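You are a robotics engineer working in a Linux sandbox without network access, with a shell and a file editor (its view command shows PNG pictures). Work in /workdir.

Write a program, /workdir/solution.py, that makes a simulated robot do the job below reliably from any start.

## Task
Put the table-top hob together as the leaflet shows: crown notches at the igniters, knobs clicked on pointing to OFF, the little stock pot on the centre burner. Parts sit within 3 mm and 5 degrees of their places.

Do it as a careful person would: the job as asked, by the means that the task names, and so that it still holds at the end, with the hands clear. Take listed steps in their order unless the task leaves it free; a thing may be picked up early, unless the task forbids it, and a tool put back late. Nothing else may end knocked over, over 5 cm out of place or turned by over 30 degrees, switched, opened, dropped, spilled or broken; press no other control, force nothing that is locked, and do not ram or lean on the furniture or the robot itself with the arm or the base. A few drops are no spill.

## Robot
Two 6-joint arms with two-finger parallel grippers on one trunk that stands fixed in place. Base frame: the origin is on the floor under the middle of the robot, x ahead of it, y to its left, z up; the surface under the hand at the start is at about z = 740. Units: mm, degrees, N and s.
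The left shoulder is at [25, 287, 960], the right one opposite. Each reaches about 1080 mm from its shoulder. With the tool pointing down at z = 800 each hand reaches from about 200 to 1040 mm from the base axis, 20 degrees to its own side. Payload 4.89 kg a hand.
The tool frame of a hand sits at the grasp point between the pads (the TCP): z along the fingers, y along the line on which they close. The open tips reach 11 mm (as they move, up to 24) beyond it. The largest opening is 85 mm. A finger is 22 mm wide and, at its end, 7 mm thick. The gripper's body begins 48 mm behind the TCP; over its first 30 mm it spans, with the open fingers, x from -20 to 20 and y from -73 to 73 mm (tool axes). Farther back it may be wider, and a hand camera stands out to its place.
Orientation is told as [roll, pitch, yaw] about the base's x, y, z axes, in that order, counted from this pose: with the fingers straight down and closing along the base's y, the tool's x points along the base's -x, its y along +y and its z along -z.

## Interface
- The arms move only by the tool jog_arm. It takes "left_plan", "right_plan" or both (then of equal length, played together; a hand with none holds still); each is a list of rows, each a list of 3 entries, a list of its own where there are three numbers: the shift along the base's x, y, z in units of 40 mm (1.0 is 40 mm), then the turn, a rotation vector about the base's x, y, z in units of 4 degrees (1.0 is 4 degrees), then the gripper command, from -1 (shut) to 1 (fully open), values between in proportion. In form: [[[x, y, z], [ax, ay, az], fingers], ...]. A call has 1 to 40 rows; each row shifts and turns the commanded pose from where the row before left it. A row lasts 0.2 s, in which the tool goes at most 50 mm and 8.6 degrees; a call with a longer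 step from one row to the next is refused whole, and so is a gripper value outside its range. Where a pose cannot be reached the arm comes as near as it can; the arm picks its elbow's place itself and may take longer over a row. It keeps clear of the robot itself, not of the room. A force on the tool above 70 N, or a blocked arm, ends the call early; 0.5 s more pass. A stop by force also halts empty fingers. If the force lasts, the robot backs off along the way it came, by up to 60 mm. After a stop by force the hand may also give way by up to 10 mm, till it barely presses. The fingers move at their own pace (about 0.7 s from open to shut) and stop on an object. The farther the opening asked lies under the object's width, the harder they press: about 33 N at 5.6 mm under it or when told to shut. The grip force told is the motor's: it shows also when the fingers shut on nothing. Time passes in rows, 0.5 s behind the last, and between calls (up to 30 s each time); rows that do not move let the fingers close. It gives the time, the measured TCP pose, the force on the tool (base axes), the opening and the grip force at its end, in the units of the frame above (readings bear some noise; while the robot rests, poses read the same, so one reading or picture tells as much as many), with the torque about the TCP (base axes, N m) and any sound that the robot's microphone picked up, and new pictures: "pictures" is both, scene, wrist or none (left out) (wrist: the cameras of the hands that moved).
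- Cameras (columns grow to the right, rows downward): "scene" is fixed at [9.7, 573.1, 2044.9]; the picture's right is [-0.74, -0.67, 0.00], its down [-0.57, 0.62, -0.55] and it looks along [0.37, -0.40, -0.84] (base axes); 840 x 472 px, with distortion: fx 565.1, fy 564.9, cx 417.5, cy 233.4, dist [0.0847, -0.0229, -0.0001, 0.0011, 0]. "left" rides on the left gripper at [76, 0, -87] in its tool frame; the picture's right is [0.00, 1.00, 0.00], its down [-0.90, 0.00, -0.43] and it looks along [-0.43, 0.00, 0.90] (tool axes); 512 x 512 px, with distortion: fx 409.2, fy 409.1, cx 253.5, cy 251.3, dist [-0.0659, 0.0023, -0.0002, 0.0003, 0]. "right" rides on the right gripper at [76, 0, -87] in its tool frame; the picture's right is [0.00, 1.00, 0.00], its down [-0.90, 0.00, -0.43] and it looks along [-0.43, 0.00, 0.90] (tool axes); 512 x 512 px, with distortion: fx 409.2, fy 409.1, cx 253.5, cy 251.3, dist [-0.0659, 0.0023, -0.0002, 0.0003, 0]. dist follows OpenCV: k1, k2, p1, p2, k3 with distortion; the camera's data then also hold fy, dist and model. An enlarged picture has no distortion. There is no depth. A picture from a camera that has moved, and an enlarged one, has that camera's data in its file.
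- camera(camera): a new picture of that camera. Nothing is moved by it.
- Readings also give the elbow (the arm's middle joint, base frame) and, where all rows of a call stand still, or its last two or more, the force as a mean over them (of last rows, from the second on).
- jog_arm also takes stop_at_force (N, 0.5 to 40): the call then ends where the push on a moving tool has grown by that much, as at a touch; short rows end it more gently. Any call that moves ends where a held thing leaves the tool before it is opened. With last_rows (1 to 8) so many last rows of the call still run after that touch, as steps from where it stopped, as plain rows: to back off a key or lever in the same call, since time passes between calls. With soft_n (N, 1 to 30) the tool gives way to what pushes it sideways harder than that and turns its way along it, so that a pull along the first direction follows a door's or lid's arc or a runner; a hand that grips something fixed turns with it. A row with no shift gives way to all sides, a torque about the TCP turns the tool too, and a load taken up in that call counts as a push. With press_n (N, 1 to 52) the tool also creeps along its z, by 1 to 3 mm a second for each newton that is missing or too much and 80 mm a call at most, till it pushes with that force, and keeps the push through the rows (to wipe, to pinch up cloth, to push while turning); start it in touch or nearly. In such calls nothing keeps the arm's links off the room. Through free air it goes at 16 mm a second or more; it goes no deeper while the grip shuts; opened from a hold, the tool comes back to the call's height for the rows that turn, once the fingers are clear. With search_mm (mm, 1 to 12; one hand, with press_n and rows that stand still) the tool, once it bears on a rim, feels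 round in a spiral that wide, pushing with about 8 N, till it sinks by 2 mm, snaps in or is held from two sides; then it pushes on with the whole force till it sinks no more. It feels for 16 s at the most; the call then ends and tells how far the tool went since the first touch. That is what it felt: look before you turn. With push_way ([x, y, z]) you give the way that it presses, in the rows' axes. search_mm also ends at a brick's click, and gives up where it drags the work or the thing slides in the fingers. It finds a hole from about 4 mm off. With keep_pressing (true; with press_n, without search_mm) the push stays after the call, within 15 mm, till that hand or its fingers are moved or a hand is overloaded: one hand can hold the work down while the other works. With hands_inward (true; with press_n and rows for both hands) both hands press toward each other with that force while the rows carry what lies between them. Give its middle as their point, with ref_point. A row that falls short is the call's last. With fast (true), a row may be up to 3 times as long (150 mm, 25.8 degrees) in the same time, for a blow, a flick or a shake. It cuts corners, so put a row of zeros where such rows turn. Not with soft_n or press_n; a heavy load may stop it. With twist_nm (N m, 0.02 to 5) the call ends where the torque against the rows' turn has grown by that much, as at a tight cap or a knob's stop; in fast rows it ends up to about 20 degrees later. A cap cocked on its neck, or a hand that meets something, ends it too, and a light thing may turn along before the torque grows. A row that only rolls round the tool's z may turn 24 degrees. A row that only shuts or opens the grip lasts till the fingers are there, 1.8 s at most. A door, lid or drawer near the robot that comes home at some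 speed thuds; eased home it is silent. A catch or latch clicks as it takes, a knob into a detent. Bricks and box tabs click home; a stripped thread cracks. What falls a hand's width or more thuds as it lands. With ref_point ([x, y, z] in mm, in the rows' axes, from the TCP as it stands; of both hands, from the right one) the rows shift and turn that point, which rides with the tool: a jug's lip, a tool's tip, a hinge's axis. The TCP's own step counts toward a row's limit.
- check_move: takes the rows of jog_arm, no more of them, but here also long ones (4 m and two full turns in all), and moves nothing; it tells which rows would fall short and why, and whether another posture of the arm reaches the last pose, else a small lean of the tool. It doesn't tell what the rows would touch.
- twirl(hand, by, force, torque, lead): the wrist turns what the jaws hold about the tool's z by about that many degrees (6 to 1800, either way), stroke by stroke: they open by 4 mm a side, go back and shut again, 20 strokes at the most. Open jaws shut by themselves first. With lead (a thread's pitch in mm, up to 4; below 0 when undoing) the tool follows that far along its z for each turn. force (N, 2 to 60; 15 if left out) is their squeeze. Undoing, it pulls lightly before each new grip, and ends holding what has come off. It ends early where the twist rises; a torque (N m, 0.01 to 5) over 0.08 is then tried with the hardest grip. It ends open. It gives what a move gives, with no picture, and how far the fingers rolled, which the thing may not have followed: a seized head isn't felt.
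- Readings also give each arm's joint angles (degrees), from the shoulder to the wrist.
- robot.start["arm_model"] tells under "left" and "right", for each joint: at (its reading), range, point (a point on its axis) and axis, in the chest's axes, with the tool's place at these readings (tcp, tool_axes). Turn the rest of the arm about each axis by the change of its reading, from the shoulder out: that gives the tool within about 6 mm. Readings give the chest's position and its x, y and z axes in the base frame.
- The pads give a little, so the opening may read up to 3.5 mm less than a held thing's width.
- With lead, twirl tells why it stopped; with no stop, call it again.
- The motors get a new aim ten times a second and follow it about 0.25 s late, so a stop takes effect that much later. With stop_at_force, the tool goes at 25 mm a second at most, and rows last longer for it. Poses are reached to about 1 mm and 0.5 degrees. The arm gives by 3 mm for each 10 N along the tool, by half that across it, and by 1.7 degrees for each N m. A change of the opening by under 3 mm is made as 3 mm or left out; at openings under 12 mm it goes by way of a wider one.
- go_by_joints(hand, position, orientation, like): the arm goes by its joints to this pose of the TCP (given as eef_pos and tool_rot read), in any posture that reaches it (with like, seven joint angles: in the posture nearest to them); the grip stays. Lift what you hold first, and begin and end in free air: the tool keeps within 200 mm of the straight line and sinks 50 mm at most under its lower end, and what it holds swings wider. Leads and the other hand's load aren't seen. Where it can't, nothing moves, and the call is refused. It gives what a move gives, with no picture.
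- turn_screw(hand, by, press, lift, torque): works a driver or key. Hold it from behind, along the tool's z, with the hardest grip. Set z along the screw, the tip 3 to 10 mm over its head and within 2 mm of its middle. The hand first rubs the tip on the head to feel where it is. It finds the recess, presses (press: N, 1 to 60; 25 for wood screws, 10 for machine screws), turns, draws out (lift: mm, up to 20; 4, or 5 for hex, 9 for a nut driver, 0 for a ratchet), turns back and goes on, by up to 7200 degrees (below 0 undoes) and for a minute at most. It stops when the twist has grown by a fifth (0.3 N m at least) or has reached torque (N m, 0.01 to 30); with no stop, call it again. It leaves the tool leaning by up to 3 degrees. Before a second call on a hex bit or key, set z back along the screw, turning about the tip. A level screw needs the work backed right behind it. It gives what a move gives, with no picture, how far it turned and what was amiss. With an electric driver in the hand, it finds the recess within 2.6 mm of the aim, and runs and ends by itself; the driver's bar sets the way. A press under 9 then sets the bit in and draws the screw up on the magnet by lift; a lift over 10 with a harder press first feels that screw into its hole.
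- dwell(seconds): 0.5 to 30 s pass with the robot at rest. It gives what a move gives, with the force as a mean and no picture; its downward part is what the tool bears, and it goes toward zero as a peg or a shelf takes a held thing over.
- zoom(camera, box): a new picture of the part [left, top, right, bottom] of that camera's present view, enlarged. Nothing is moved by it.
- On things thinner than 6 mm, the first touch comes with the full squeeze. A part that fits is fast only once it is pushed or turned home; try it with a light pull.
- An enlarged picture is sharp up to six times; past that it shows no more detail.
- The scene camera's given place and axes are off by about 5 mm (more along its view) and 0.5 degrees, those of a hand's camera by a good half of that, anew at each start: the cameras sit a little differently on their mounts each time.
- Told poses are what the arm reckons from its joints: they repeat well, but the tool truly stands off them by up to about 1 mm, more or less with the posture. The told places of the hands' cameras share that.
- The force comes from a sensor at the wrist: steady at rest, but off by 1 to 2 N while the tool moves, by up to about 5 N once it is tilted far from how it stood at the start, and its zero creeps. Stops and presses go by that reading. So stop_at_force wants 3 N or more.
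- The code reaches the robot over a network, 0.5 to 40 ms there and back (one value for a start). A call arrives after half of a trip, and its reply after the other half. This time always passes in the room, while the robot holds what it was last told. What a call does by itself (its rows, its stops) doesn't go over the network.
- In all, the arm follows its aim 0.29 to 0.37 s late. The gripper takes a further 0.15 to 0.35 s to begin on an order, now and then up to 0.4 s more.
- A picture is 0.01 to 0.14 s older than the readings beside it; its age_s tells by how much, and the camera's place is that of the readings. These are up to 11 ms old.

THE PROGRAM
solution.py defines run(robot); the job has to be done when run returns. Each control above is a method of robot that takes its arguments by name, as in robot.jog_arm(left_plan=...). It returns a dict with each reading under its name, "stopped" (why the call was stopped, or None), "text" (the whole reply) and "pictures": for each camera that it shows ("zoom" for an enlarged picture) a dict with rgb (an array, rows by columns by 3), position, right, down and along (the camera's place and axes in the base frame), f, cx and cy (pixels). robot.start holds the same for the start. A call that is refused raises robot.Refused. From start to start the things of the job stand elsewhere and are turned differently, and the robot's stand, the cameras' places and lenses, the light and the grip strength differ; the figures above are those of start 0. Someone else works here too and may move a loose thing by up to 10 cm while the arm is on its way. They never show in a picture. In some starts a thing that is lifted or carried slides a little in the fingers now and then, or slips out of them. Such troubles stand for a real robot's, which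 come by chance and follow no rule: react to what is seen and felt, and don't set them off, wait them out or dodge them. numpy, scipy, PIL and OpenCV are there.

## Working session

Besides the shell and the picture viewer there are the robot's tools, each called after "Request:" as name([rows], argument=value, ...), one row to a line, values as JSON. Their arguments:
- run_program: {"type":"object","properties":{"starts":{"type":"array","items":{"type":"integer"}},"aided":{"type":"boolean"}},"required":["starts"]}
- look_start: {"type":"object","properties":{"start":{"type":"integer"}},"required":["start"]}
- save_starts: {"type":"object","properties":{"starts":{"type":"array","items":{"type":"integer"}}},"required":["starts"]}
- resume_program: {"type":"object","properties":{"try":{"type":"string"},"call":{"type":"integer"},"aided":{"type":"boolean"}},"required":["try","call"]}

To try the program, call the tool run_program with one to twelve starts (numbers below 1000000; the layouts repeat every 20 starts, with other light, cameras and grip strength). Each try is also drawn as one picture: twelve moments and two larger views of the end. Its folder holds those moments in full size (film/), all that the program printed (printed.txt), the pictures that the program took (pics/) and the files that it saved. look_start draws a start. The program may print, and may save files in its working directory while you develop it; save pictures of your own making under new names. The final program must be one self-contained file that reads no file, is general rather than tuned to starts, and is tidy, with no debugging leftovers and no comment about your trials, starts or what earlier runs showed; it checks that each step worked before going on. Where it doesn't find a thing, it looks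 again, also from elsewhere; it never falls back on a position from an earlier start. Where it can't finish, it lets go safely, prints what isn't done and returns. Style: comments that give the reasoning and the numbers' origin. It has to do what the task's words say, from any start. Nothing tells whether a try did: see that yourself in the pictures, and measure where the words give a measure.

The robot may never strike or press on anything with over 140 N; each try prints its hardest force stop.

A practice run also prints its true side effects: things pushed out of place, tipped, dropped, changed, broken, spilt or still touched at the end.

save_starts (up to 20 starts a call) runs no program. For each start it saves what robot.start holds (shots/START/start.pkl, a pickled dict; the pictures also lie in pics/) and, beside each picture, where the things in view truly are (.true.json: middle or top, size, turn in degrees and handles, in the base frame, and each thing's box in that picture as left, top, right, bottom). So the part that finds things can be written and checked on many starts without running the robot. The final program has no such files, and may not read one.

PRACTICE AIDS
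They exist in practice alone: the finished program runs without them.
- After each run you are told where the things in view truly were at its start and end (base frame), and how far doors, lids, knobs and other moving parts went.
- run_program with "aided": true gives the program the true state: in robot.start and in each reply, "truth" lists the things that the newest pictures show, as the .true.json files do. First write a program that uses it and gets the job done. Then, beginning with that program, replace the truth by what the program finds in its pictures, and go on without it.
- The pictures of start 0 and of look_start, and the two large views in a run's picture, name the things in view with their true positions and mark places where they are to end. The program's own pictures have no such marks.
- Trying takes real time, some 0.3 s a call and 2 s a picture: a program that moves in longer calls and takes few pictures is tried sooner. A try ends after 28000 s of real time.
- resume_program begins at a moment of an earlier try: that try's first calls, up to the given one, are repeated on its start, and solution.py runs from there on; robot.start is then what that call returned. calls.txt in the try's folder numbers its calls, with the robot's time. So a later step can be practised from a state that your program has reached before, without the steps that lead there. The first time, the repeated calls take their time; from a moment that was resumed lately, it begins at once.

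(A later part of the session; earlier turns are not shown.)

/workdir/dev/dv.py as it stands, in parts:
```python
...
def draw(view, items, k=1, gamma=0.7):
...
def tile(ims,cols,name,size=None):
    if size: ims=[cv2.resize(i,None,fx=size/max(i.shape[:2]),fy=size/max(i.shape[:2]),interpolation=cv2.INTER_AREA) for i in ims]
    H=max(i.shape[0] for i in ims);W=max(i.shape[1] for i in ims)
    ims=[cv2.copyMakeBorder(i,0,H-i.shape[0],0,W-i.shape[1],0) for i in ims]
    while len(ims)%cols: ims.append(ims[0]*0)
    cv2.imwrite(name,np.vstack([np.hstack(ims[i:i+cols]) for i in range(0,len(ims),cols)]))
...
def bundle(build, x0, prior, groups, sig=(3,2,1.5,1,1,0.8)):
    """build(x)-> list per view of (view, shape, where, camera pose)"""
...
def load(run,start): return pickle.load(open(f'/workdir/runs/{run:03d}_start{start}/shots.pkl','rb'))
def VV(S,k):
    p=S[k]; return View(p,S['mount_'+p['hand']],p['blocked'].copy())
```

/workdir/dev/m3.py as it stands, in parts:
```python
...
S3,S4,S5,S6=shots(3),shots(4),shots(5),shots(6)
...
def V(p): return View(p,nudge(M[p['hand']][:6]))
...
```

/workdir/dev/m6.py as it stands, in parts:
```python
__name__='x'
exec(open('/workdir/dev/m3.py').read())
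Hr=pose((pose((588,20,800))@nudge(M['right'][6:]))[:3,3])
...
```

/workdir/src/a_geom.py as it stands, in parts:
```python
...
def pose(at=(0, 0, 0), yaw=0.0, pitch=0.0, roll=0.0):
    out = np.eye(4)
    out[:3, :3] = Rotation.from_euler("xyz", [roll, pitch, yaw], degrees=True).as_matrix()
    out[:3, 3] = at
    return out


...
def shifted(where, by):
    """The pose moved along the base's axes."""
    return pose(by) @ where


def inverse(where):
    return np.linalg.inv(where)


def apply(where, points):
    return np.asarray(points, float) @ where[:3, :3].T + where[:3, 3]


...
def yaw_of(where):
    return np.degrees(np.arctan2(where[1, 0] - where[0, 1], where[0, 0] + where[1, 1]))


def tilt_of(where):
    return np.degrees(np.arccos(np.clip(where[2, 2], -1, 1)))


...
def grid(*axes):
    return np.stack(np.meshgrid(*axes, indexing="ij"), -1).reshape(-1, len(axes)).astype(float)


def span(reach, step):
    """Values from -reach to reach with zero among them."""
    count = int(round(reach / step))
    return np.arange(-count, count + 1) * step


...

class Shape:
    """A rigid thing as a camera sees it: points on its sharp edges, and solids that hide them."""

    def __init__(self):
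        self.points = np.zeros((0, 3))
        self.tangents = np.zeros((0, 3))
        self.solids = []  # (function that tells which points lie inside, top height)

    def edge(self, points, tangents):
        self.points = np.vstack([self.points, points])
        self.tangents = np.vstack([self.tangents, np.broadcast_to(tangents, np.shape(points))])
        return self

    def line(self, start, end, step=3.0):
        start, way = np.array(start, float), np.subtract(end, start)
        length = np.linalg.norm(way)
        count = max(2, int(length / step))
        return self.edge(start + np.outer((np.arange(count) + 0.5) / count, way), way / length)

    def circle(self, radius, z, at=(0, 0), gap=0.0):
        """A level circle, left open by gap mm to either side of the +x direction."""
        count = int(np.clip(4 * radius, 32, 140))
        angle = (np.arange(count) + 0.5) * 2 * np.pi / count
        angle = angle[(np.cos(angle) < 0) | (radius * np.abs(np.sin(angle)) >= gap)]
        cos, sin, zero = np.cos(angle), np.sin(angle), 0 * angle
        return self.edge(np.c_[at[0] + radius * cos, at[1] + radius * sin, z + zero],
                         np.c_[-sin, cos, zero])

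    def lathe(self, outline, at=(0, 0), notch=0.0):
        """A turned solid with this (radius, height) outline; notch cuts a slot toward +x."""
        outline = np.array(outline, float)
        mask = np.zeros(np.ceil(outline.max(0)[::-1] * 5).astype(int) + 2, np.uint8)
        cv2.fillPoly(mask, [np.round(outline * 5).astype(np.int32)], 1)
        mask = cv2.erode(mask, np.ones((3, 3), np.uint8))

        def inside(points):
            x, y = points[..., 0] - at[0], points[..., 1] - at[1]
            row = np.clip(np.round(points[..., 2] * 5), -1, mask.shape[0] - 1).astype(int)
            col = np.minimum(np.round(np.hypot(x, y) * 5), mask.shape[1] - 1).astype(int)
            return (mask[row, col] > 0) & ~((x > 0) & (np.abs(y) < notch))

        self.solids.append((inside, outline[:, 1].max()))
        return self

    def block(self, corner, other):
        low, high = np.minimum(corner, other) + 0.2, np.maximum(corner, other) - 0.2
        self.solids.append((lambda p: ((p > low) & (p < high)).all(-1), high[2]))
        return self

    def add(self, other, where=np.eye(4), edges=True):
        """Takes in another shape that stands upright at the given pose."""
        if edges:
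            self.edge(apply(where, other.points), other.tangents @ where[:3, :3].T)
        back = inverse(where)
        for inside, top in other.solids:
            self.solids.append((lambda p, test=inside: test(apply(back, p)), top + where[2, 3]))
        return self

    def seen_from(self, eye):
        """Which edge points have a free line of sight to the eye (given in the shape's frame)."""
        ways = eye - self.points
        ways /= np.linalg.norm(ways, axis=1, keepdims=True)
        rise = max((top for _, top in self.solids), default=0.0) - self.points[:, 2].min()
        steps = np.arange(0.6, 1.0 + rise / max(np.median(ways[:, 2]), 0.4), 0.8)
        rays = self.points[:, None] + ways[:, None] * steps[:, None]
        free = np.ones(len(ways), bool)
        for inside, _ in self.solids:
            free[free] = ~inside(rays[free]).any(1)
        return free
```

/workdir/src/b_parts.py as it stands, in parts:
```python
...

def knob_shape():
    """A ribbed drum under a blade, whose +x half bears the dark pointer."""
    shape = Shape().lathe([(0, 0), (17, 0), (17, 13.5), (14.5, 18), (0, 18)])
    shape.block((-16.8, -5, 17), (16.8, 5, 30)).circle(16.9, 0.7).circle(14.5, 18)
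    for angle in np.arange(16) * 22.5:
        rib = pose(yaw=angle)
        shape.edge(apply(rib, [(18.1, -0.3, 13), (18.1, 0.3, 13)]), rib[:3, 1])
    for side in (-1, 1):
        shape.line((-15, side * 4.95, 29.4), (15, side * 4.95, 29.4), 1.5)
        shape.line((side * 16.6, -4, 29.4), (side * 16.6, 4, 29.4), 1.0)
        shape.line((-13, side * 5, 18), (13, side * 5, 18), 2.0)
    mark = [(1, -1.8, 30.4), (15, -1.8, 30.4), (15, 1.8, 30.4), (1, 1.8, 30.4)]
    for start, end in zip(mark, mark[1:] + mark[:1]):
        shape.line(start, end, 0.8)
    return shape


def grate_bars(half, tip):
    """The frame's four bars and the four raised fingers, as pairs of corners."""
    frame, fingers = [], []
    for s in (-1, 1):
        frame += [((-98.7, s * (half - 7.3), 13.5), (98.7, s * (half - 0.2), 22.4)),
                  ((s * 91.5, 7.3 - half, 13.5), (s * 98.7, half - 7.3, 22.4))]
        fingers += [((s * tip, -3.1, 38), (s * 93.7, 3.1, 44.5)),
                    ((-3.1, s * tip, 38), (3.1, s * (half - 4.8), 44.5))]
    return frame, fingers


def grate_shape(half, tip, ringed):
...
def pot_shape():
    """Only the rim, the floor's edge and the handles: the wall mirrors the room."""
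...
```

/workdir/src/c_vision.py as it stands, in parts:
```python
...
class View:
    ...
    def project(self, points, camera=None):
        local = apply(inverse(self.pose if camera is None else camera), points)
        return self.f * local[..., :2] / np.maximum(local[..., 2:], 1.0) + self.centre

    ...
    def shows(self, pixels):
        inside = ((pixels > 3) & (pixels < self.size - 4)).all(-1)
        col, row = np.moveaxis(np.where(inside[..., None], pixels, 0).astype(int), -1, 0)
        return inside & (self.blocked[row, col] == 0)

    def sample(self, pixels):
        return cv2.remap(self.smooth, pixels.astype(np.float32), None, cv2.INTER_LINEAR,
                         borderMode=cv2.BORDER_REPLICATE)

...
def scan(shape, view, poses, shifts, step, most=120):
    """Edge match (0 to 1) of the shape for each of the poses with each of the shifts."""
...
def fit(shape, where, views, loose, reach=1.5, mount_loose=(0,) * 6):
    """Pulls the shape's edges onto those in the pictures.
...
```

```bash
cd /workdir && cat >> dev/dv.py <<'E'
SETS=[(8,0),(8,12)]+[(9,s) for s in (21,23,26,28,30,33,38,39)]
def plane(v,W,o,eu,ev,ur,vr,k,tick=5):
    """rectify onto plane; u to the right, v up"""
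    us=np.arange(ur[0],ur[1],1/k); vs=np.arange(vr[1],vr[0],-1/k)
    P=np.array(o,float)+us[None,:,None]*np.array(eu,float)+vs[:,None,None]*np.array(ev,float)
    im=cv2.remap(v.rgb,v.project(apply(W,P)).astype(np.float32),None,cv2.INTER_LINEAR); im=(255*(im/255)**.6).astype(np.uint8)[...,::-1].copy(); ov=im.copy()
    if not tick: return im
    for t in np.arange(np.ceil(ur[0]/tick)*tick,ur[1],tick):
        c=int(round((t-ur[0])*k)); cv2.line(ov,(c,0),(c,9999),(255,255,0),1); cv2.putText(im,f'{t:.0f}',(c+1,len(vs)-3),0,.33,(0,0,255),1)
    for t in np.arange(np.ceil(vr[0]/tick)*tick,vr[1],tick):
        c=int(round((vr[1]-t)*k)); cv2.line(ov,(0,c),(9999,c),(255,255,0),1); cv2.putText(im,f'{t:.0f}',(1,c-2),0,.33,(0,0,255),1)
    return cv2.addWeighted(im,.8,ov,.2,0)
E
python - <<'E'
exec(open('/workdir/dev/dv.py').read())
ims=[]
for r,s in SETS:
    S=load(r,s); H=S['hob_left']
    acc=None
    xs=np.arange(-260,480,1.); ys=np.arange(-640,660,1.)
    P=apply(H,np.stack(list(np.meshgrid(xs,ys,indexing='ij'))+[np.full((len(xs),len(ys)),-54.)],-1))
    best=np.zeros(P.shape[:2]); out=np.zeros(P.shape,np.float32); green=np.zeros(P.shape[:2],np.uint8)
    for k in ('left0','left1','left2','right0','right1','right2'):
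        v=VV(S,k); px=v.project(P); w=v.shows(px)*(1/(1+np.linalg.norm(px-256,axis=2)))
        im=v.sample(px); m=w>best; out[m]=im[m]; best[m]=w[m]
        green|=((im[...,1]>1.08*im[...,0])&(im[...,1]>1.15*im[...,2])&(w>0)&(im[...,1]>25)).astype(np.uint8)
    green=cv2.morphologyEx(green,cv2.MORPH_OPEN,np.ones((5,5),np.uint8))
    print(s,end=' ')
    for (y0,y1,x0,x1) in ((-640,-272,-260,200),(282,660,-260,170),(-275,280,125,400)):
        g=green*((ys>y0)&(ys<y1))[None]*((xs>x0)&(xs<x1))[:,None]
        i,j=np.nonzero(g); print((np.percentile(xs[i],[.05,99.95]).round().tolist(),np.percentile(ys[j],[.05,99.95]).round().tolist()),end=' ')
    print()
    ims.append((255*(out[::-1,::-1,::-1]/255)**.7).astype(np.uint8))
tile(ims[:10],2,'pics/m.png',size=760)
E
```

```text
0 ([-170.0, 144.0], [-472.0, -287.0]) ([-169.0, 147.0], [289.0, 461.0]) ([137.0, 338.0], [-267.0, 261.0]) 
12 ([-169.0, 146.0], [-473.0, -287.0]) ([-171.0, 144.0], [288.0, 453.0]) ([134.0, 338.0], [-265.0, 268.0]) 
21 ([-171.0, 145.0], [-473.0, -288.0]) ([-171.0, 144.0], [288.0, 452.0]) ([135.0, 338.0], [-267.0, 264.0]) 
23 ([-171.0, 146.0], [-473.0, -287.0]) ([-170.0, 144.0], [288.0, 452.0]) ([135.0, 337.0], [-267.0, 261.0]) 
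26 ([-171.0, 147.0], [-474.0, -287.0]) ([-170.0, 145.0], [286.0, 452.0]) ([134.0, 339.0], [-267.0, 265.0]) 
28 ([-172.0, 144.0], [-474.0, -288.0]) ([-170.0, 144.0], [287.0, 453.0]) ([134.0, 338.0], [-268.0, 267.0]) 
30 ([-171.0, 145.0], [-474.0, -289.0]) ([-167.0, 145.0], [287.0, 451.0]) ([134.0, 339.0], [-269.0, 258.0]) 
33 ([-173.0, 144.0], [-475.0, -288.0]) ([-169.0, 145.0], [286.0, 451.0]) ([135.0, 338.0], [-269.0, 261.0]) 
38 ([-170.0, 147.0], [-473.0, -287.0]) ([-172.0, 144.0], [287.0, 452.0]) ([133.0, 339.0], [-266.0, 268.0]) 
39 ([-170.0, 144.0], [-472.0, -287.0]) ([-171.0, 145.0], [287.0, 453.0]) ([134.0, 340.0], [-265.0, 267.0]) 
```

View /workdir/pics/m.png

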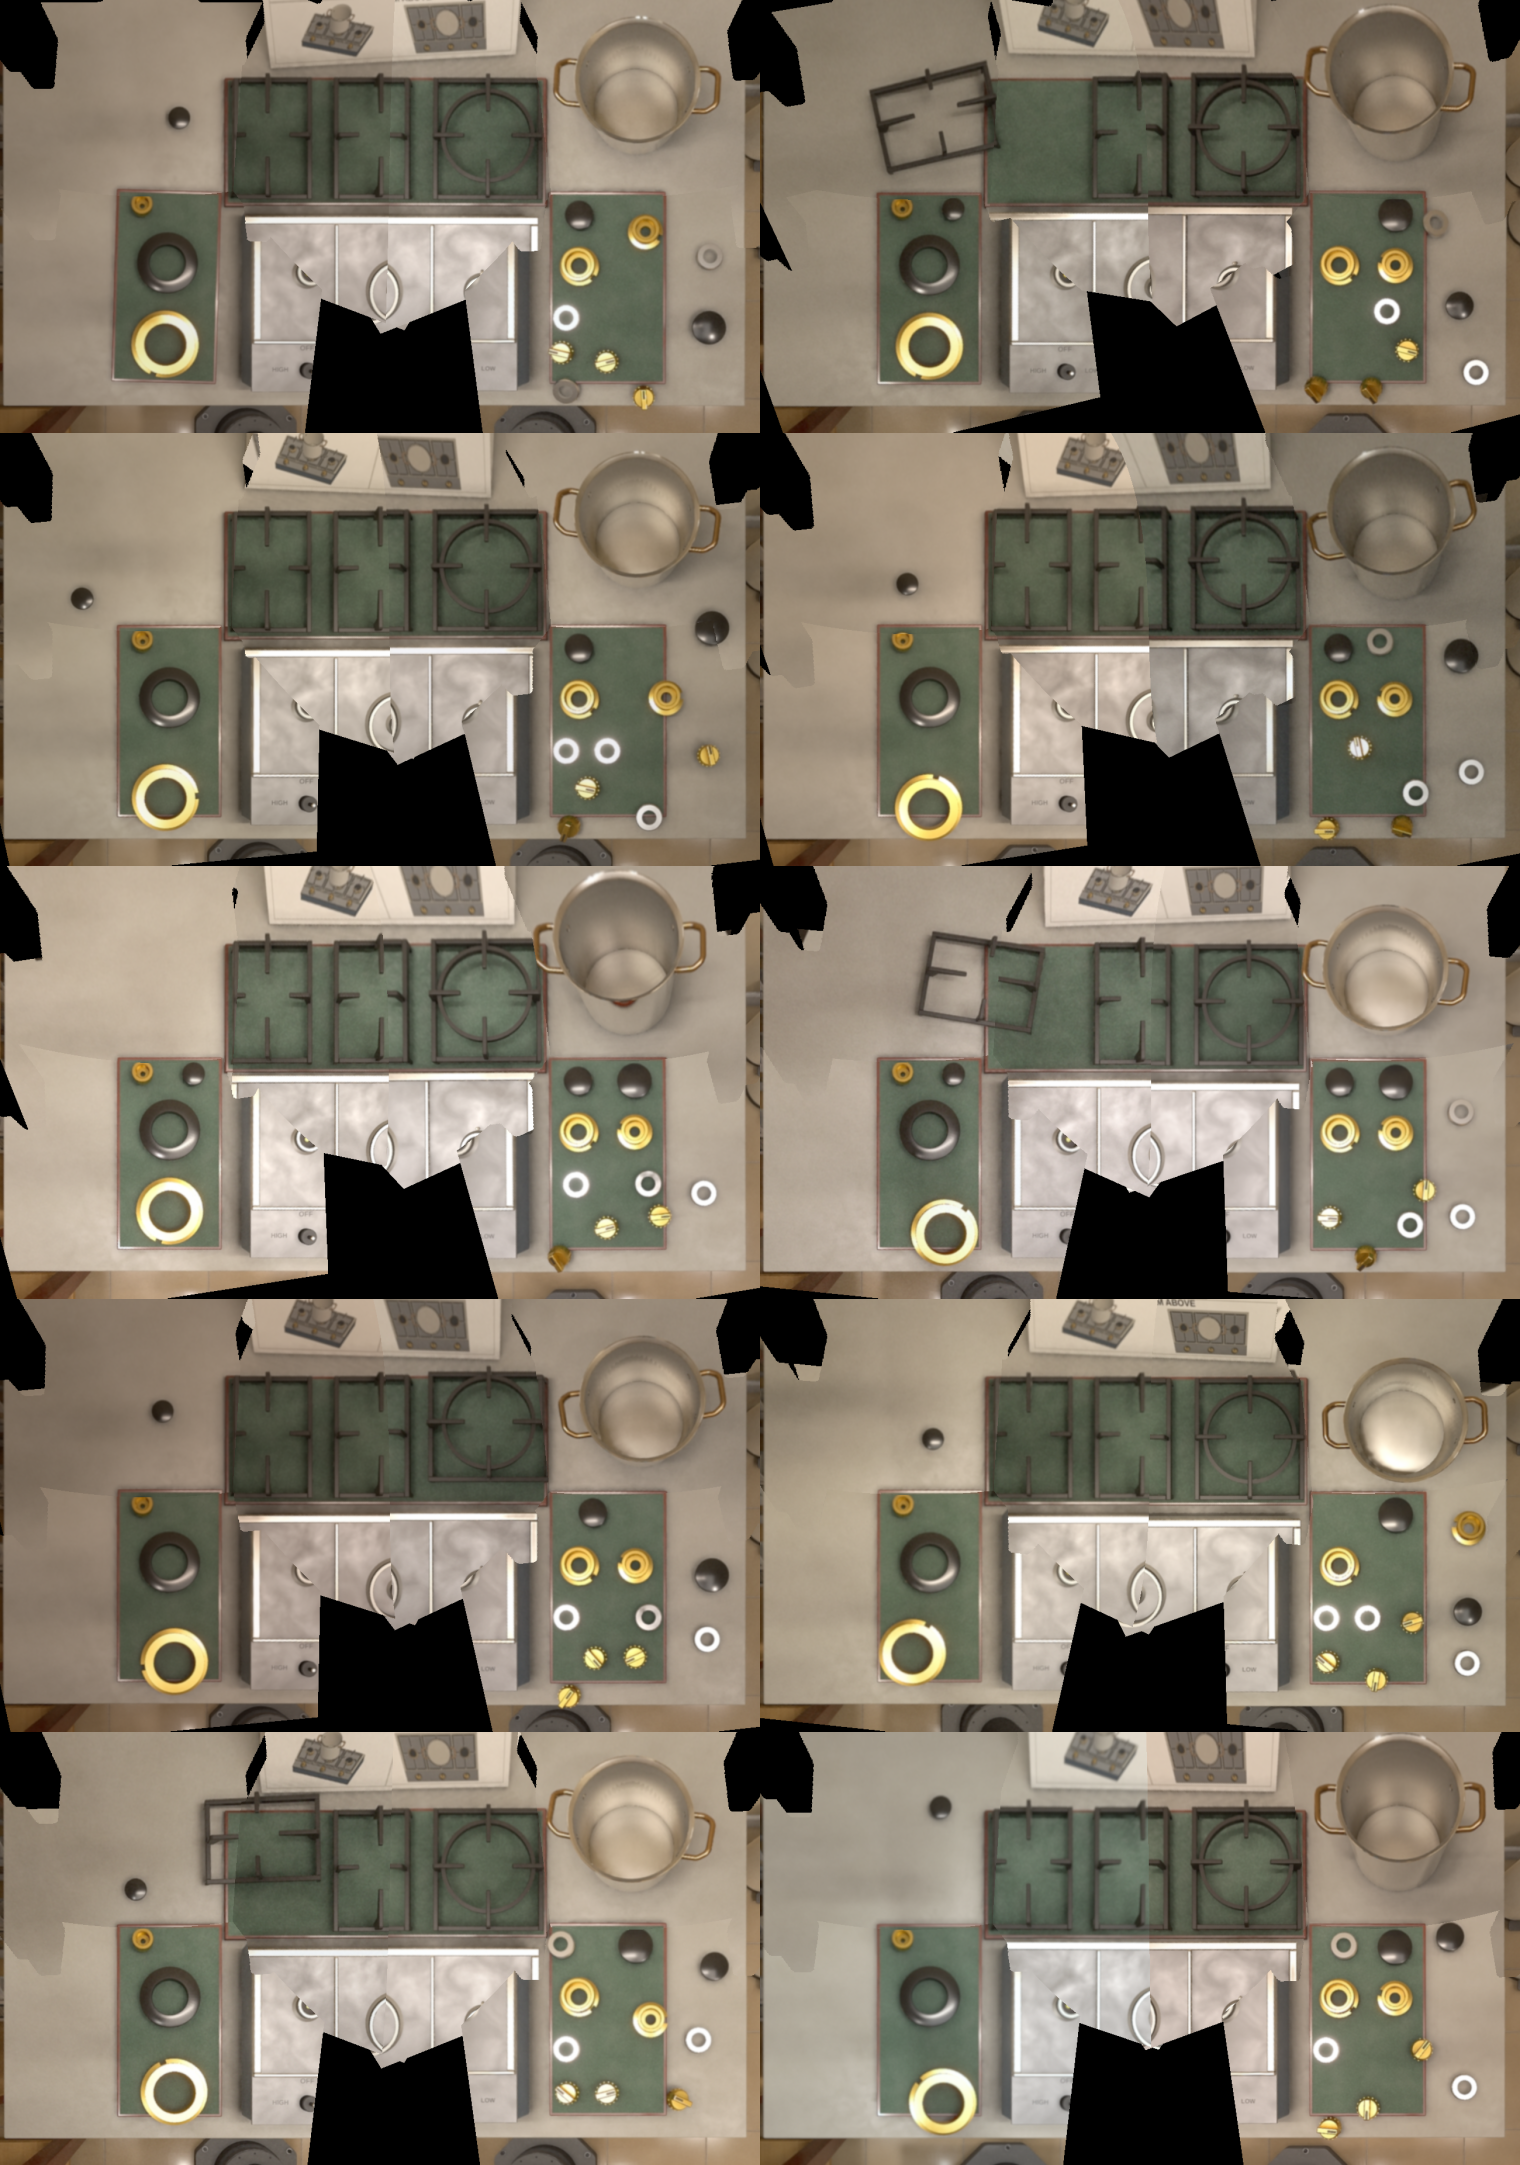

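```bash
cd /workdir && cat > dev/k1.py <<'E'
__name__='x'
exec(open('/workdir/dev/m3.py').read())
import time
vs=[V(S3['knob0']),V(S3['knob1'])]
sh=knob_shape()
W=pose((451.5,-362,749))
poses=[pose((451.5,-362,749),y) for y in np.arange(0,360,5)]
shifts=grid(span(5,.7),span(5,.7),[0])
sc=sum(scan(sh,v,poses,shifts,.7,300) for v in vs)/2
i,j=np.unravel_index(sc.argmax(),sc.shape); print(sc.max(1).round(2))
w=shifted(poses[i],shifts[j]); w,s=fit(sh,w,vs,(2,2,1,1,1,4)); print(w[:3,3],yaw_of(w),tilt_of(w),s)
ims=[draw(v,[(sh,w)],1.4) for v in vs]+[cv2.resize(S6[k]['rgb'][...,::-1],None,fx=1.4,fy=1.4) for k in ('knob_side','knob_under')]
tile(ims,2,'pics/m.png')
E
python dev/k1.py
```

```text
[0.38 0.37 0.37 0.39 0.37 0.37 0.37 0.39 0.39 0.39 0.4  0.38 0.42 0.41 0.42 0.46 0.55 0.55 0.56 0.59 0.59 0.68 0.67 0.63 0.59 0.53 0.53 0.49 0.41 0.39 0.41
 0.37 0.37 0.37 0.37 0.36 0.37 0.36 0.36 0.39 0.37 0.37 0.38 0.39 0.39 0.39 0.39 0.39 0.42 0.41 0.41 0.49 0.6  0.62 0.63 0.65 0.67 0.8  0.73 0.68 0.63 0.55
 0.53 0.5  0.43 0.42 0.41 0.38 0.37 0.37 0.37 0.36]
[ 449.39 -359.51  750.18] -75.48649310340231 0.820001634602676 0.5162813067436218
```

View /workdir/pics/m.png

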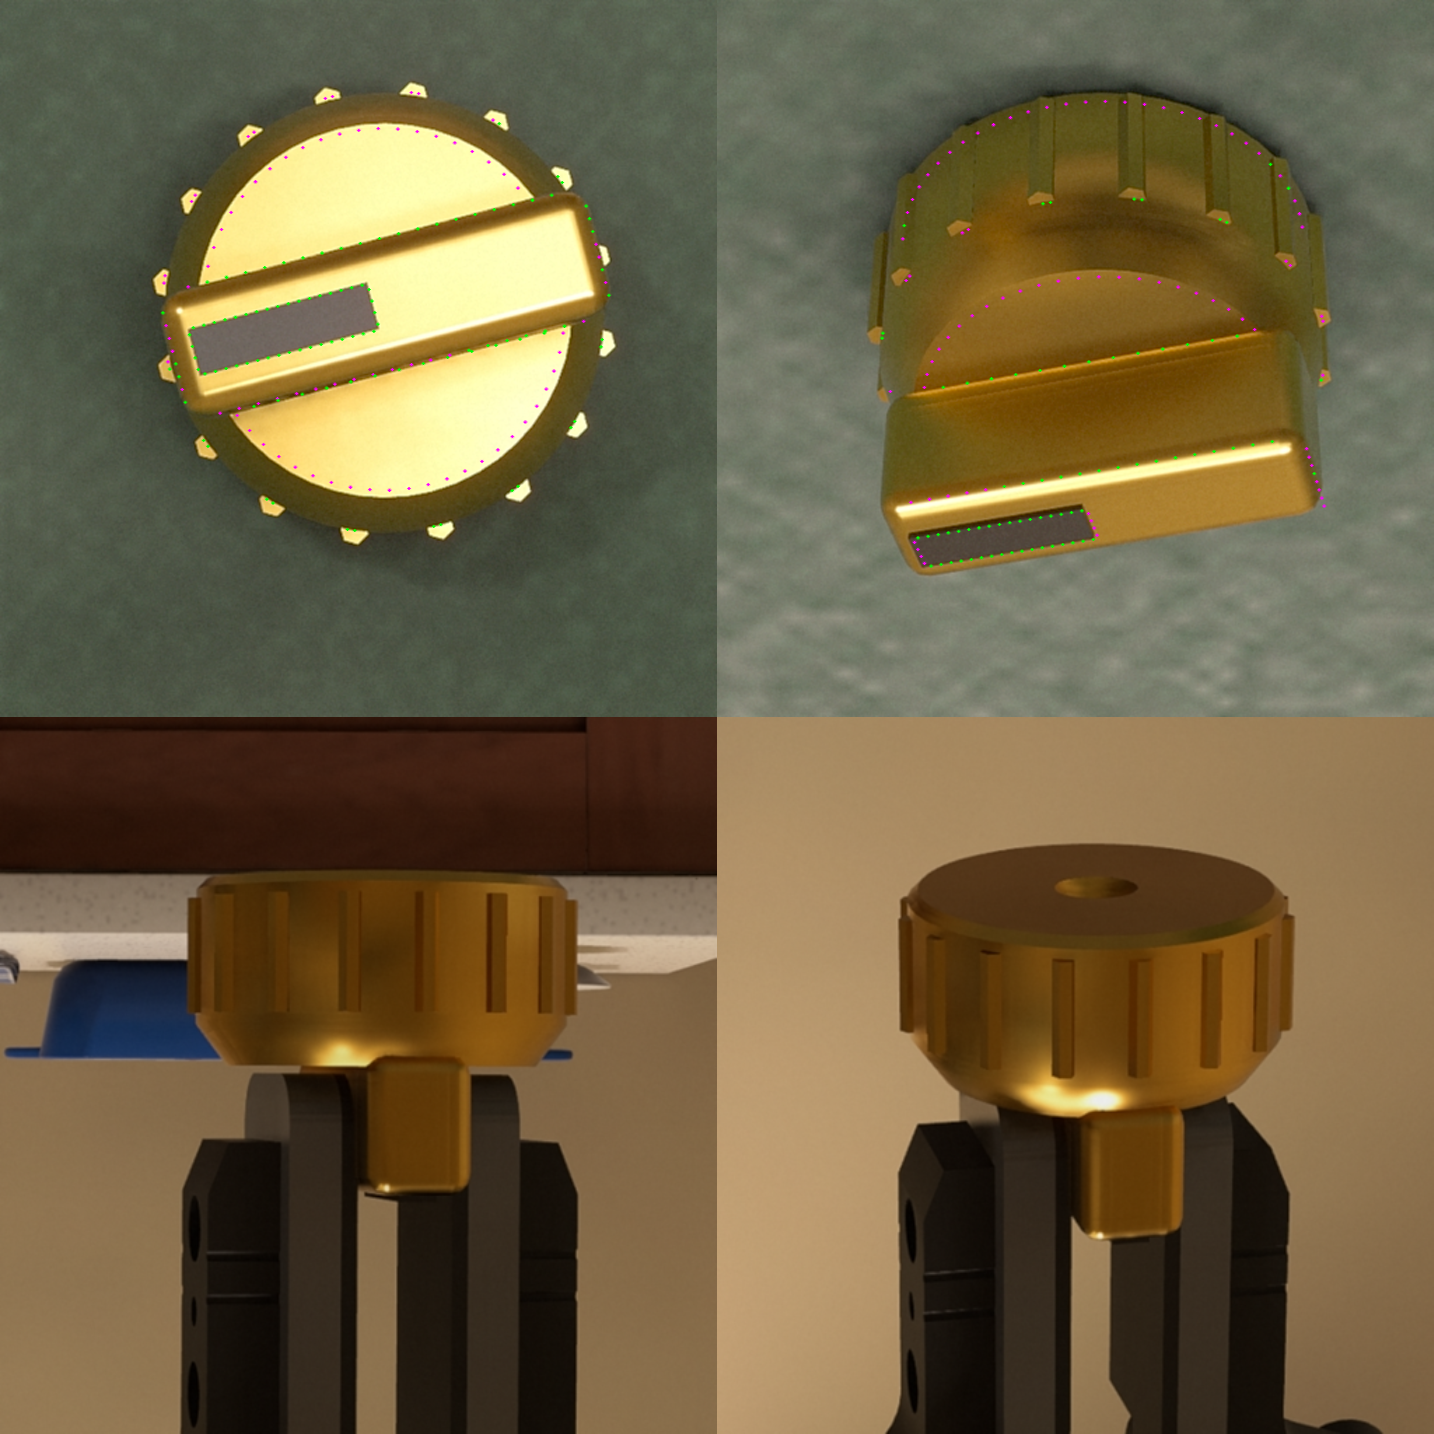

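```bash
cd /workdir && cat > dev/k2.py <<'E'
__name__='x'
exec(open('/workdir/dev/m3.py').read())
vs=[V(S3['knob0']),V(S3['knob1'])]
def ks(p):
    rt,zt,rb,zb,rr,zr,hl,hw,ze,m0,m1,mw,zm,zs=p
    shape = Shape().lathe([(0, 0), (17.4, 0), (17.4, 13), (14.9, 18), (0, 18)])
    shape.block((-16.8, -5, 17), (16.8, 5, 30))
    def circ(r,z):
        a=(np.arange(64)+.5)*2*np.pi/64; shape.edge(np.c_[r*np.cos(a),r*np.sin(a),z+0*a],np.c_[-np.sin(a),np.cos(a),0*a])
    circ(rt,zt);circ(rb,zb);circ(rb,zs)
    for angle in np.arange(16) * 22.5:
        rib = pose(yaw=angle)
        shape.edge(apply(rib, [(rr, -0.2, zr), (rr, 0.2, zr)]), rib[:3, 1])
    def line(a,b,n):
        a=np.array(a);w=np.array(b)-a; shape.edge(a+np.outer((np.arange(n)+.5)/n,w),w/np.linalg.norm(w))
    for side in (-1, 1):
        line((-15, side * hw, ze), (15, side * hw, ze), 20)
        line((side * hl, -4, ze), (side * hl, 4, ze), 8)
        line((-13, side * 5, zt), (13, side * 5, zt), 13)
    mark = [(m0, -mw, zm), (m1, -mw, zm), (m1, mw, zm), (m0, mw, zm)]
    for (a,b),n in zip(zip(mark, mark[1:] + mark[:1]),(16,5,16,5)): line(a,b,n)
    return shape
p0=[15,18,17.5,1,18.6,13,16.6,4.95,29.4,1,15,1.8,30.4,13]
x0=np.r_[449.4,-359.5,749.9,-75.5,p0]; cams=[v.pose for v in vs]
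def build(x):
    s=ks(x[4:]); return [(v,s,pose(x[:3],x[3]),c) for v,c in zip(vs,cams)]
x,e,sd=bundle(build,x0,np.r_[1,1,.01,2,[1]*14],None); print(x,e,sd)
tile([draw(v,[(s,w)],1.4) for v,s,w,c in build(x)],2,'pics/m.png')
E
python dev/k2.py
```

```text
[ 449.68 -359.42  749.9   -74.95   15.01   18.21   17.99    1.09   19.     13.16   16.87    5.21   28.88    0.99   15.28    1.82   30.68   13.23] 0.5047423604023065 [0.01 0.01 0.01 0.09 0.02 0.04 0.01 0.05 0.02 0.06 0.02 0.02 0.04 0.04 0.04 0.02 0.03 0.05]
```

View /workdir/pics/m.png

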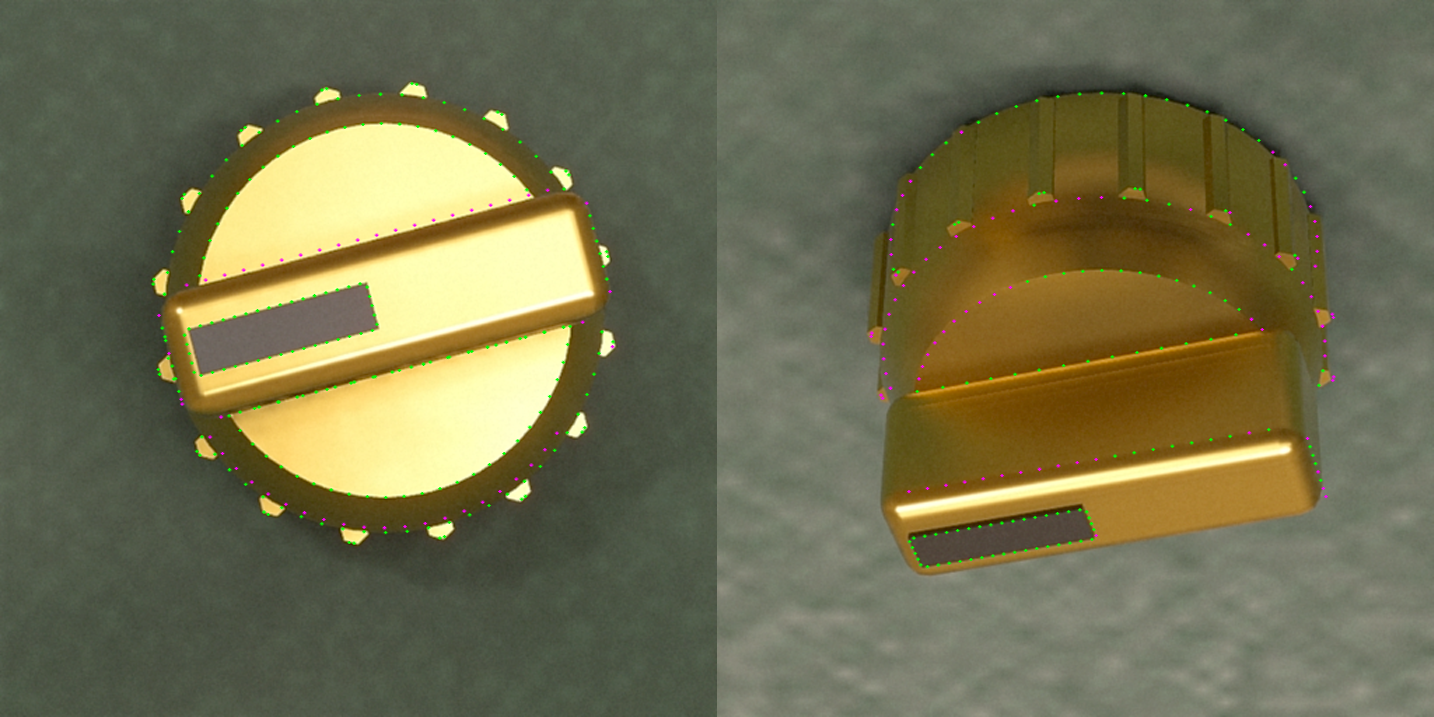

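```bash
cd /workdir && python - <<'E'
s=open('src/a_geom.py').read()
a=s.index('class Shape:')
s=s[:a]+'''class Shape:
    """A rigid thing: points on its sharp edges, solids that hide them, and the room it takes."""

    def __init__(self):
        self.points = np.zeros((0, 3))
        self.tangents = np.zeros((0, 3))
        self.solids = []  # functions that tell which points lie inside
        self.columns = []  # functions that tell how far points lie beside or over the thing
        self.radius = self.top = 0.0

    def edge(self, points, tangents):
        self.points = np.vstack([self.points, points])
        self.tangents = np.vstack([self.tangents, np.broadcast_to(tangents, np.shape(points))])
        return self

    def line(self, start, end, step=3.0):
        start, way = np.array(start, float), np.subtract(end, start)
        length = np.linalg.norm(way)
        count = max(2, int(length / step))
        return self.edge(start + np.outer((np.arange(count) + 0.5) / count, way), way / length)

    def circle(self, radius, z, at=(0, 0), gap=0.0):
        """A level circle, left open by gap mm to either side of the +x direction."""
        count = int(np.clip(4 * radius, 32, 140))
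        angle = (np.arange(count) + 0.5) * 2 * np.pi / count
        angle = angle[(np.cos(angle) < 0) | (radius * np.abs(np.sin(angle)) >= gap)]
        cos, sin, zero = np.cos(angle), np.sin(angle), 0 * angle
        return self.edge(np.c_[at[0] + radius * cos, at[1] + radius * sin, z + zero],
                         np.c_[-sin, cos, zero])

    def body(self, inside, column, radius, top):
        self.solids.append(inside)
        self.columns.append(column)
        self.radius, self.top = max(self.radius, radius), max(self.top, top)
        return self

    def lathe(self, outline, at=(0, 0)):
        """A turned solid with this (radius, height) outline."""
        outline = np.array(outline, float)
        mask = np.zeros(np.ceil(outline.max(0)[::-1] * 5).astype(int) + 2, np.uint8)
        cv2.fillPoly(mask, [np.round(outline * 5).astype(np.int32)], 1)
        mask = cv2.erode(mask, np.ones((3, 3), np.uint8))
        ends = np.stack([outline, np.roll(outline, 1, 0)])
        inner, (outer, top) = ends[..., 0].min(0), ends.max(0).T

        def radius_of(points):
            return np.hypot(points[..., 0] - at[0], points[..., 1] - at[1])

        def inside(points):
            row = np.clip(np.round(points[..., 2] * 5), -1, mask.shape[0] - 1).astype(int)
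            col = np.minimum(np.round(radius_of(points) * 5), mask.shape[1] - 1).astype(int)
            return mask[row, col] > 0

        def column(points):
            radius = radius_of(points)[:, None]
            return np.maximum(np.maximum(inner - radius, radius - outer), points[:, 2:] - top).min(1)

        return self.body(inside, column, np.hypot(*at) + outer.max(), top.max())

    def block(self, corner, other):
        low, high = np.minimum(corner, other), np.maximum(corner, other)
        return self.body(lambda p: ((p > low + 0.2) & (p < high - 0.2)).all(-1),
                         lambda p: np.maximum((low - p)[:, :2].max(1), (p - high).max(1)),
                         np.hypot(*np.maximum(-low, high)[:2]), high[2])

    def slab(self, corners, top):
        """A flat convex solid with these corners, listed anticlockwise."""
        sides = np.roll(corners, -1, 0) - corners
        normals = sides[:, ::-1] * [1, -1] / np.linalg.norm(sides, axis=1, keepdims=True)

        def column(points):
            beside = (points[..., :2] @ normals.T - (normals * corners).sum(1)).max(-1)
            return np.maximum(beside, points[..., 2] - top)

        return self.body(lambda p: column(p) < -0.2, column, np.hypot(*corners.T).max(), top)

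    def add(self, other, where=np.eye(4), edges=True):
        """Takes in another shape that stands upright at the given pose."""
        if edges:
            self.edge(apply(where, other.points), other.tangents @ where[:3, :3].T)
        back = inverse(where)
        for inside, column in zip(other.solids, other.columns):
            self.body(lambda p, test=inside: test(apply(back, p)),
                      lambda p, test=column: test(apply(back, p)),
                      other.radius + np.hypot(*where[:2, 3]), other.top + where[2, 3])
        return self

    def seen_from(self, eye):
        """Which edge points have a free line of sight to the eye (given in the shape's frame)."""
        ways = eye - self.points
        ways /= np.linalg.norm(ways, axis=1, keepdims=True)
        rise = self.top - self.points[:, 2].min()
        steps = np.arange(0.6, 1.0 + rise / max(np.median(ways[:, 2]), 0.4), 0.8)
        rays = self.points[:, None] + ways[:, None] * steps[:, None]
        free = np.ones(len(ways), bool)
        for inside in self.solids:
            free[free] = ~inside(rays[free]).any(1)
        return free

    def gaps(self, points, most=30.0):
        """How far each point is from the thing. The hand comes from above, so overhangs count as solid."""
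        gaps = np.full(len(points), most)
        near = np.flatnonzero((np.hypot(points[:, 0], points[:, 1]) < self.radius + most)
                              & (points[:, 2] < self.top + most))
        for column in self.columns if len(near) else ():
            gaps[near] = np.minimum(gaps[near], column(points[near]))
        return gaps
'''
open('src/a_geom.py','w').write(s)
s=open('src/b_parts.py').read()
a=s.index('def knob_shape'); b=s.index('def grate_bars')
s=s[:a]+'''def knob_shape():
    """A ribbed drum under a blade, whose +x half bears the dark pointer."""
    rims = [(18, 1), (18, 13), (15, 18)]
    shape = Shape().lathe([(0, 0), (17, 0)] + rims + [(0, 18)]).block((-17, -5, 17), (17, 5, 30))
    for r, z in rims:
        shape.circle(r, z)
    for angle in np.arange(16) * 22.5:
        rib = pose(yaw=angle)
        shape.edge(apply(rib, [(19, 0, 13)]), rib[:3, 1])
    for side in (-1, 1):
        shape.line((-15, side * 5, 29), (15, side * 5, 29), 1.5)
        shape.line((side * 16.9, -4, 29), (side * 16.9, 4, 29), 1.0)
        shape.line((-13, side * 5, 18), (13, side * 5, 18), 2.0)
    mark = [(1, -1.8, 30.5), (15.3, -1.8, 30.5), (15.3, 1.8, 30.5), (1, 1.8, 30.5)]
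    for start, end in zip(mark, mark[1:] + mark[:1]):
        shape.line(start, end, 0.7)
    return shape


'''+s[b:]
open('src/b_parts.py','w').write(s)
E
cat > dev/p1.py <<'E'
__name__='x'
exec(open('/workdir/dev/m3.py').read())
ims=[]
sh=pot_shape()
vs=[V(S4['p0']),V(S4['p1'])]
w=pose((880,-408,740),-3)
w,s=fit(sh,w,vs,(2,2,.1,.01,.01,2),2); print(w[:3,3],yaw_of(w),s)
ims+=[draw(v,[(sh,w)],1.3) for v in vs]
sh=grate_shape(70,34.3,False); vs=[V(S4[k]) for k in ('g0','g1','g2')]
w,s=fit(sh,pose((825,217,749)),vs,(2,2,2,1,1,2),2); print(w[:3,3],yaw_of(w),s)
ims+=[draw(v,[(sh,w)],1.3,.5) for v in vs[1:]]
sh=grate_shape(89,37.4,True); vs=[V(S4[k]) for k in ('c0','c1')]
w,s=fit(sh,pose((825,-155,749)),vs,(2,2,2,1,1,2),2); print(w[:3,3],yaw_of(w),s)
ims+=[draw(v,[(sh,w)],1.3,.5) for v in vs]
tile(ims,2,'pics/m.png')
E
python dev/p1.py
```

```text
[ 879.11 -407.    740.54] -2.2366467575492375 0.5304692983627319
[824.4  217.29 749.12] 0.04997742059372945 0.7117248773574829
[ 824.47 -154.09  749.88] 0.011624770814839456 0.7240602374076843
```

View /workdir/pics/m.png

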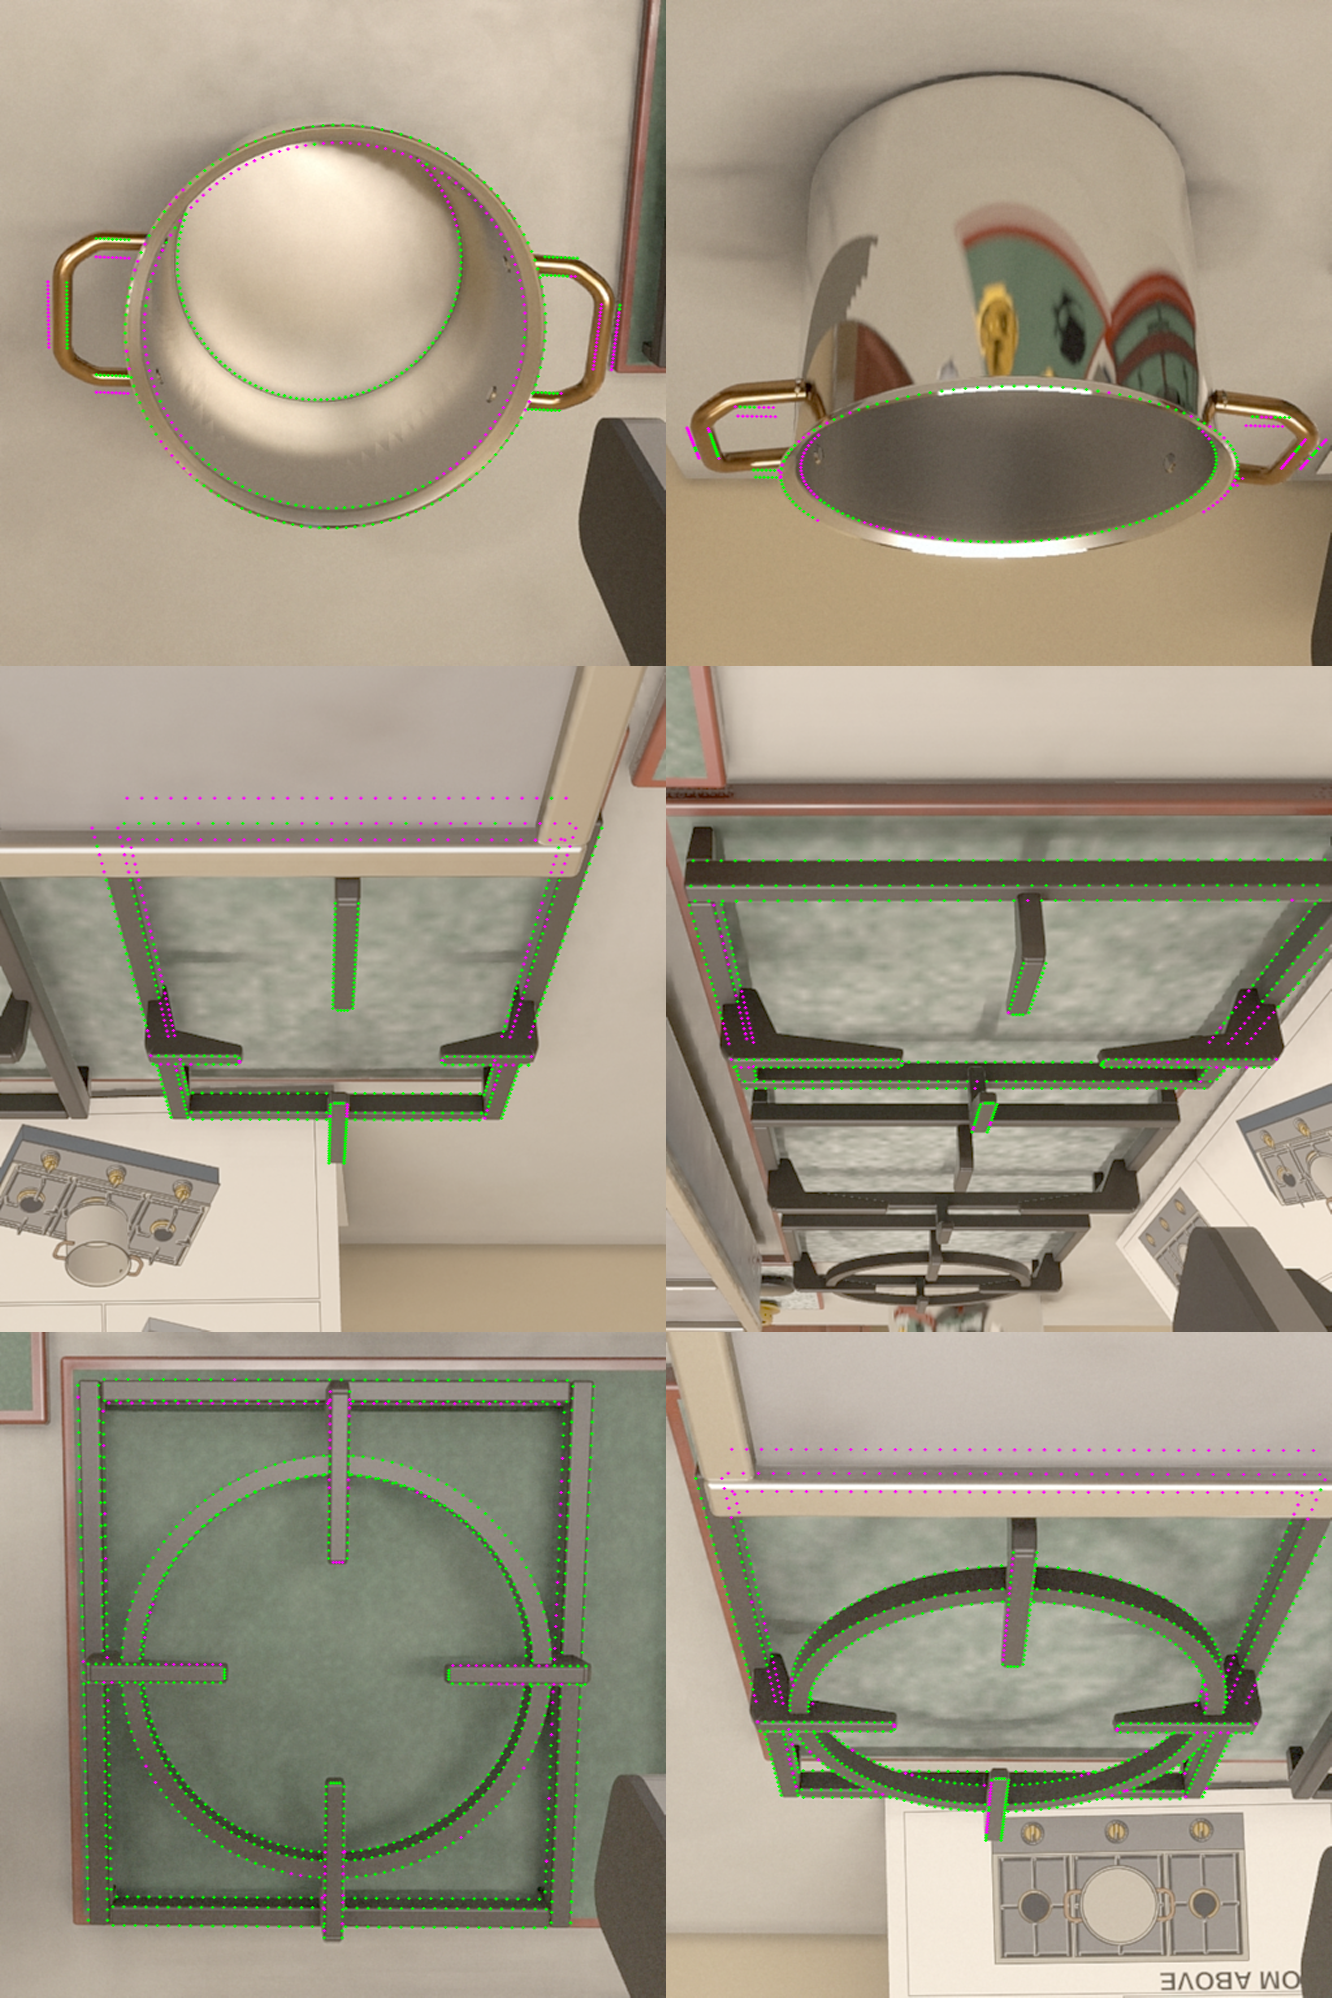

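```bash
cd /workdir && cat > dev/p2.py <<'E'
__name__='x'
exec(open('/workdir/dev/m3.py').read())
def ps(p):
    rr,zr,ri,zi,rf,zf,rb,zb,yo,zo,xl,z0,z1,t=p
    shape = Shape().lathe([(0, 0), (73, 0), (74, 121), (78.5, 125), (77, 126), (72.3, 121),(72.3, 3), (0, 3)])
    def circ(r,z):
        a=(np.arange(140)+.5)*2*np.pi/140; shape.edge(np.c_[r*np.cos(a),r*np.sin(a),z+0*a],np.c_[-np.sin(a),np.cos(a),0*a])
    circ(rr,zr);circ(ri,zi);circ(rf,zf);circ(rb,zb)
    def line(a,b,n):
        a=np.array(a);w=np.array(b)-a; shape.edge(a+np.outer((np.arange(n)+.5)/n,w),w/np.linalg.norm(w))
    for side, edge in itertools.product((-1, 1), (-t, t)):
        line((-13, side * (yo + edge), zo), (13, side * (yo + edge), zo), 18)
        for x in (-xl - edge, xl + edge):
            line((x, side * 80, z0), (x, side * 93, z1), 9)
    return shape
p0=[78.7,125,72.1,121.3,72,4,74,2,107.4,106,27.5,102,104,3.6]
T={0:(880,-408,-3),12:(967,-257,-7),21:(878,-361,-8),23:(958,-308,14),26:(1005,-293,0),28:(853,-441,-8),30:(857,-365,9),33:(791,-466,2),38:(868,-400,-10),39:(972,-413,1)}
vs=[V(S4['p0']),V(S4['p1'])]; ws=[(879.2,-407,740.6,-2.5)]; idx=[0,0]
for r,s in SETS:
    S=load(r,s); vs.append(VV(S,'right1')); ws.append((*T[s][:2],S['hob_right'][2,3]-63,T[s][2])); idx.append(len(ws)-1)
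cams=[v.pose for v in vs]; n=len(p0)
x0=np.r_[p0,np.ravel(ws)]
def build(x):
    s=ps(x[:n]); W=x[n:].reshape(-1,4); return [(v,s,pose(W[i,:3],W[i,3]),c) for v,c,i in zip(vs,cams,idx)]
x,e,sd=bundle(build,x0,np.r_[[3]*n,np.tile([1,1,.1,1],len(ws))],None,sig=(4,3,2,1.5,1,1)); print(x[:n],e,sd[:n]); print((x-x0)[n:].reshape(-1,4))
tile([draw(v,[(s,w)],1.3) for v,s,w,c in build(x)][:4],2,'pics/m.png')
E
python dev/p2.py
```

```text
[ 78.67 124.76  73.37 121.9   74.78   3.48  74.75   3.4  105.93 111.32  28.12 102.85 104.55   2.65] 0.48269471543690806 [0.03 0.1  0.15 0.19 0.06 0.15 0.06 0.15 0.09 0.25 0.04 0.16 0.15 0.02]
[[ 0.71 -0.47 -0.25  0.42]
 [-0.18  0.33  0.03 -0.24]
 [ 0.65 -0.52 -0.02 -0.13]
 [-0.77 -0.63  0.03  0.13]
 [ 0.7   0.09  0.02 -0.2 ]
 [ 1.11  0.24 -0.01  0.22]
 [ 0.55  0.09  0.04  0.04]
 [ 1.27 -0.91  0.06  0.16]
 [-0.13 -0.05  0.07  0.33]
 [-0.34 -0.32  0.02 -0.04]
 [-0.39  1.39  0.03 -0.24]]
```

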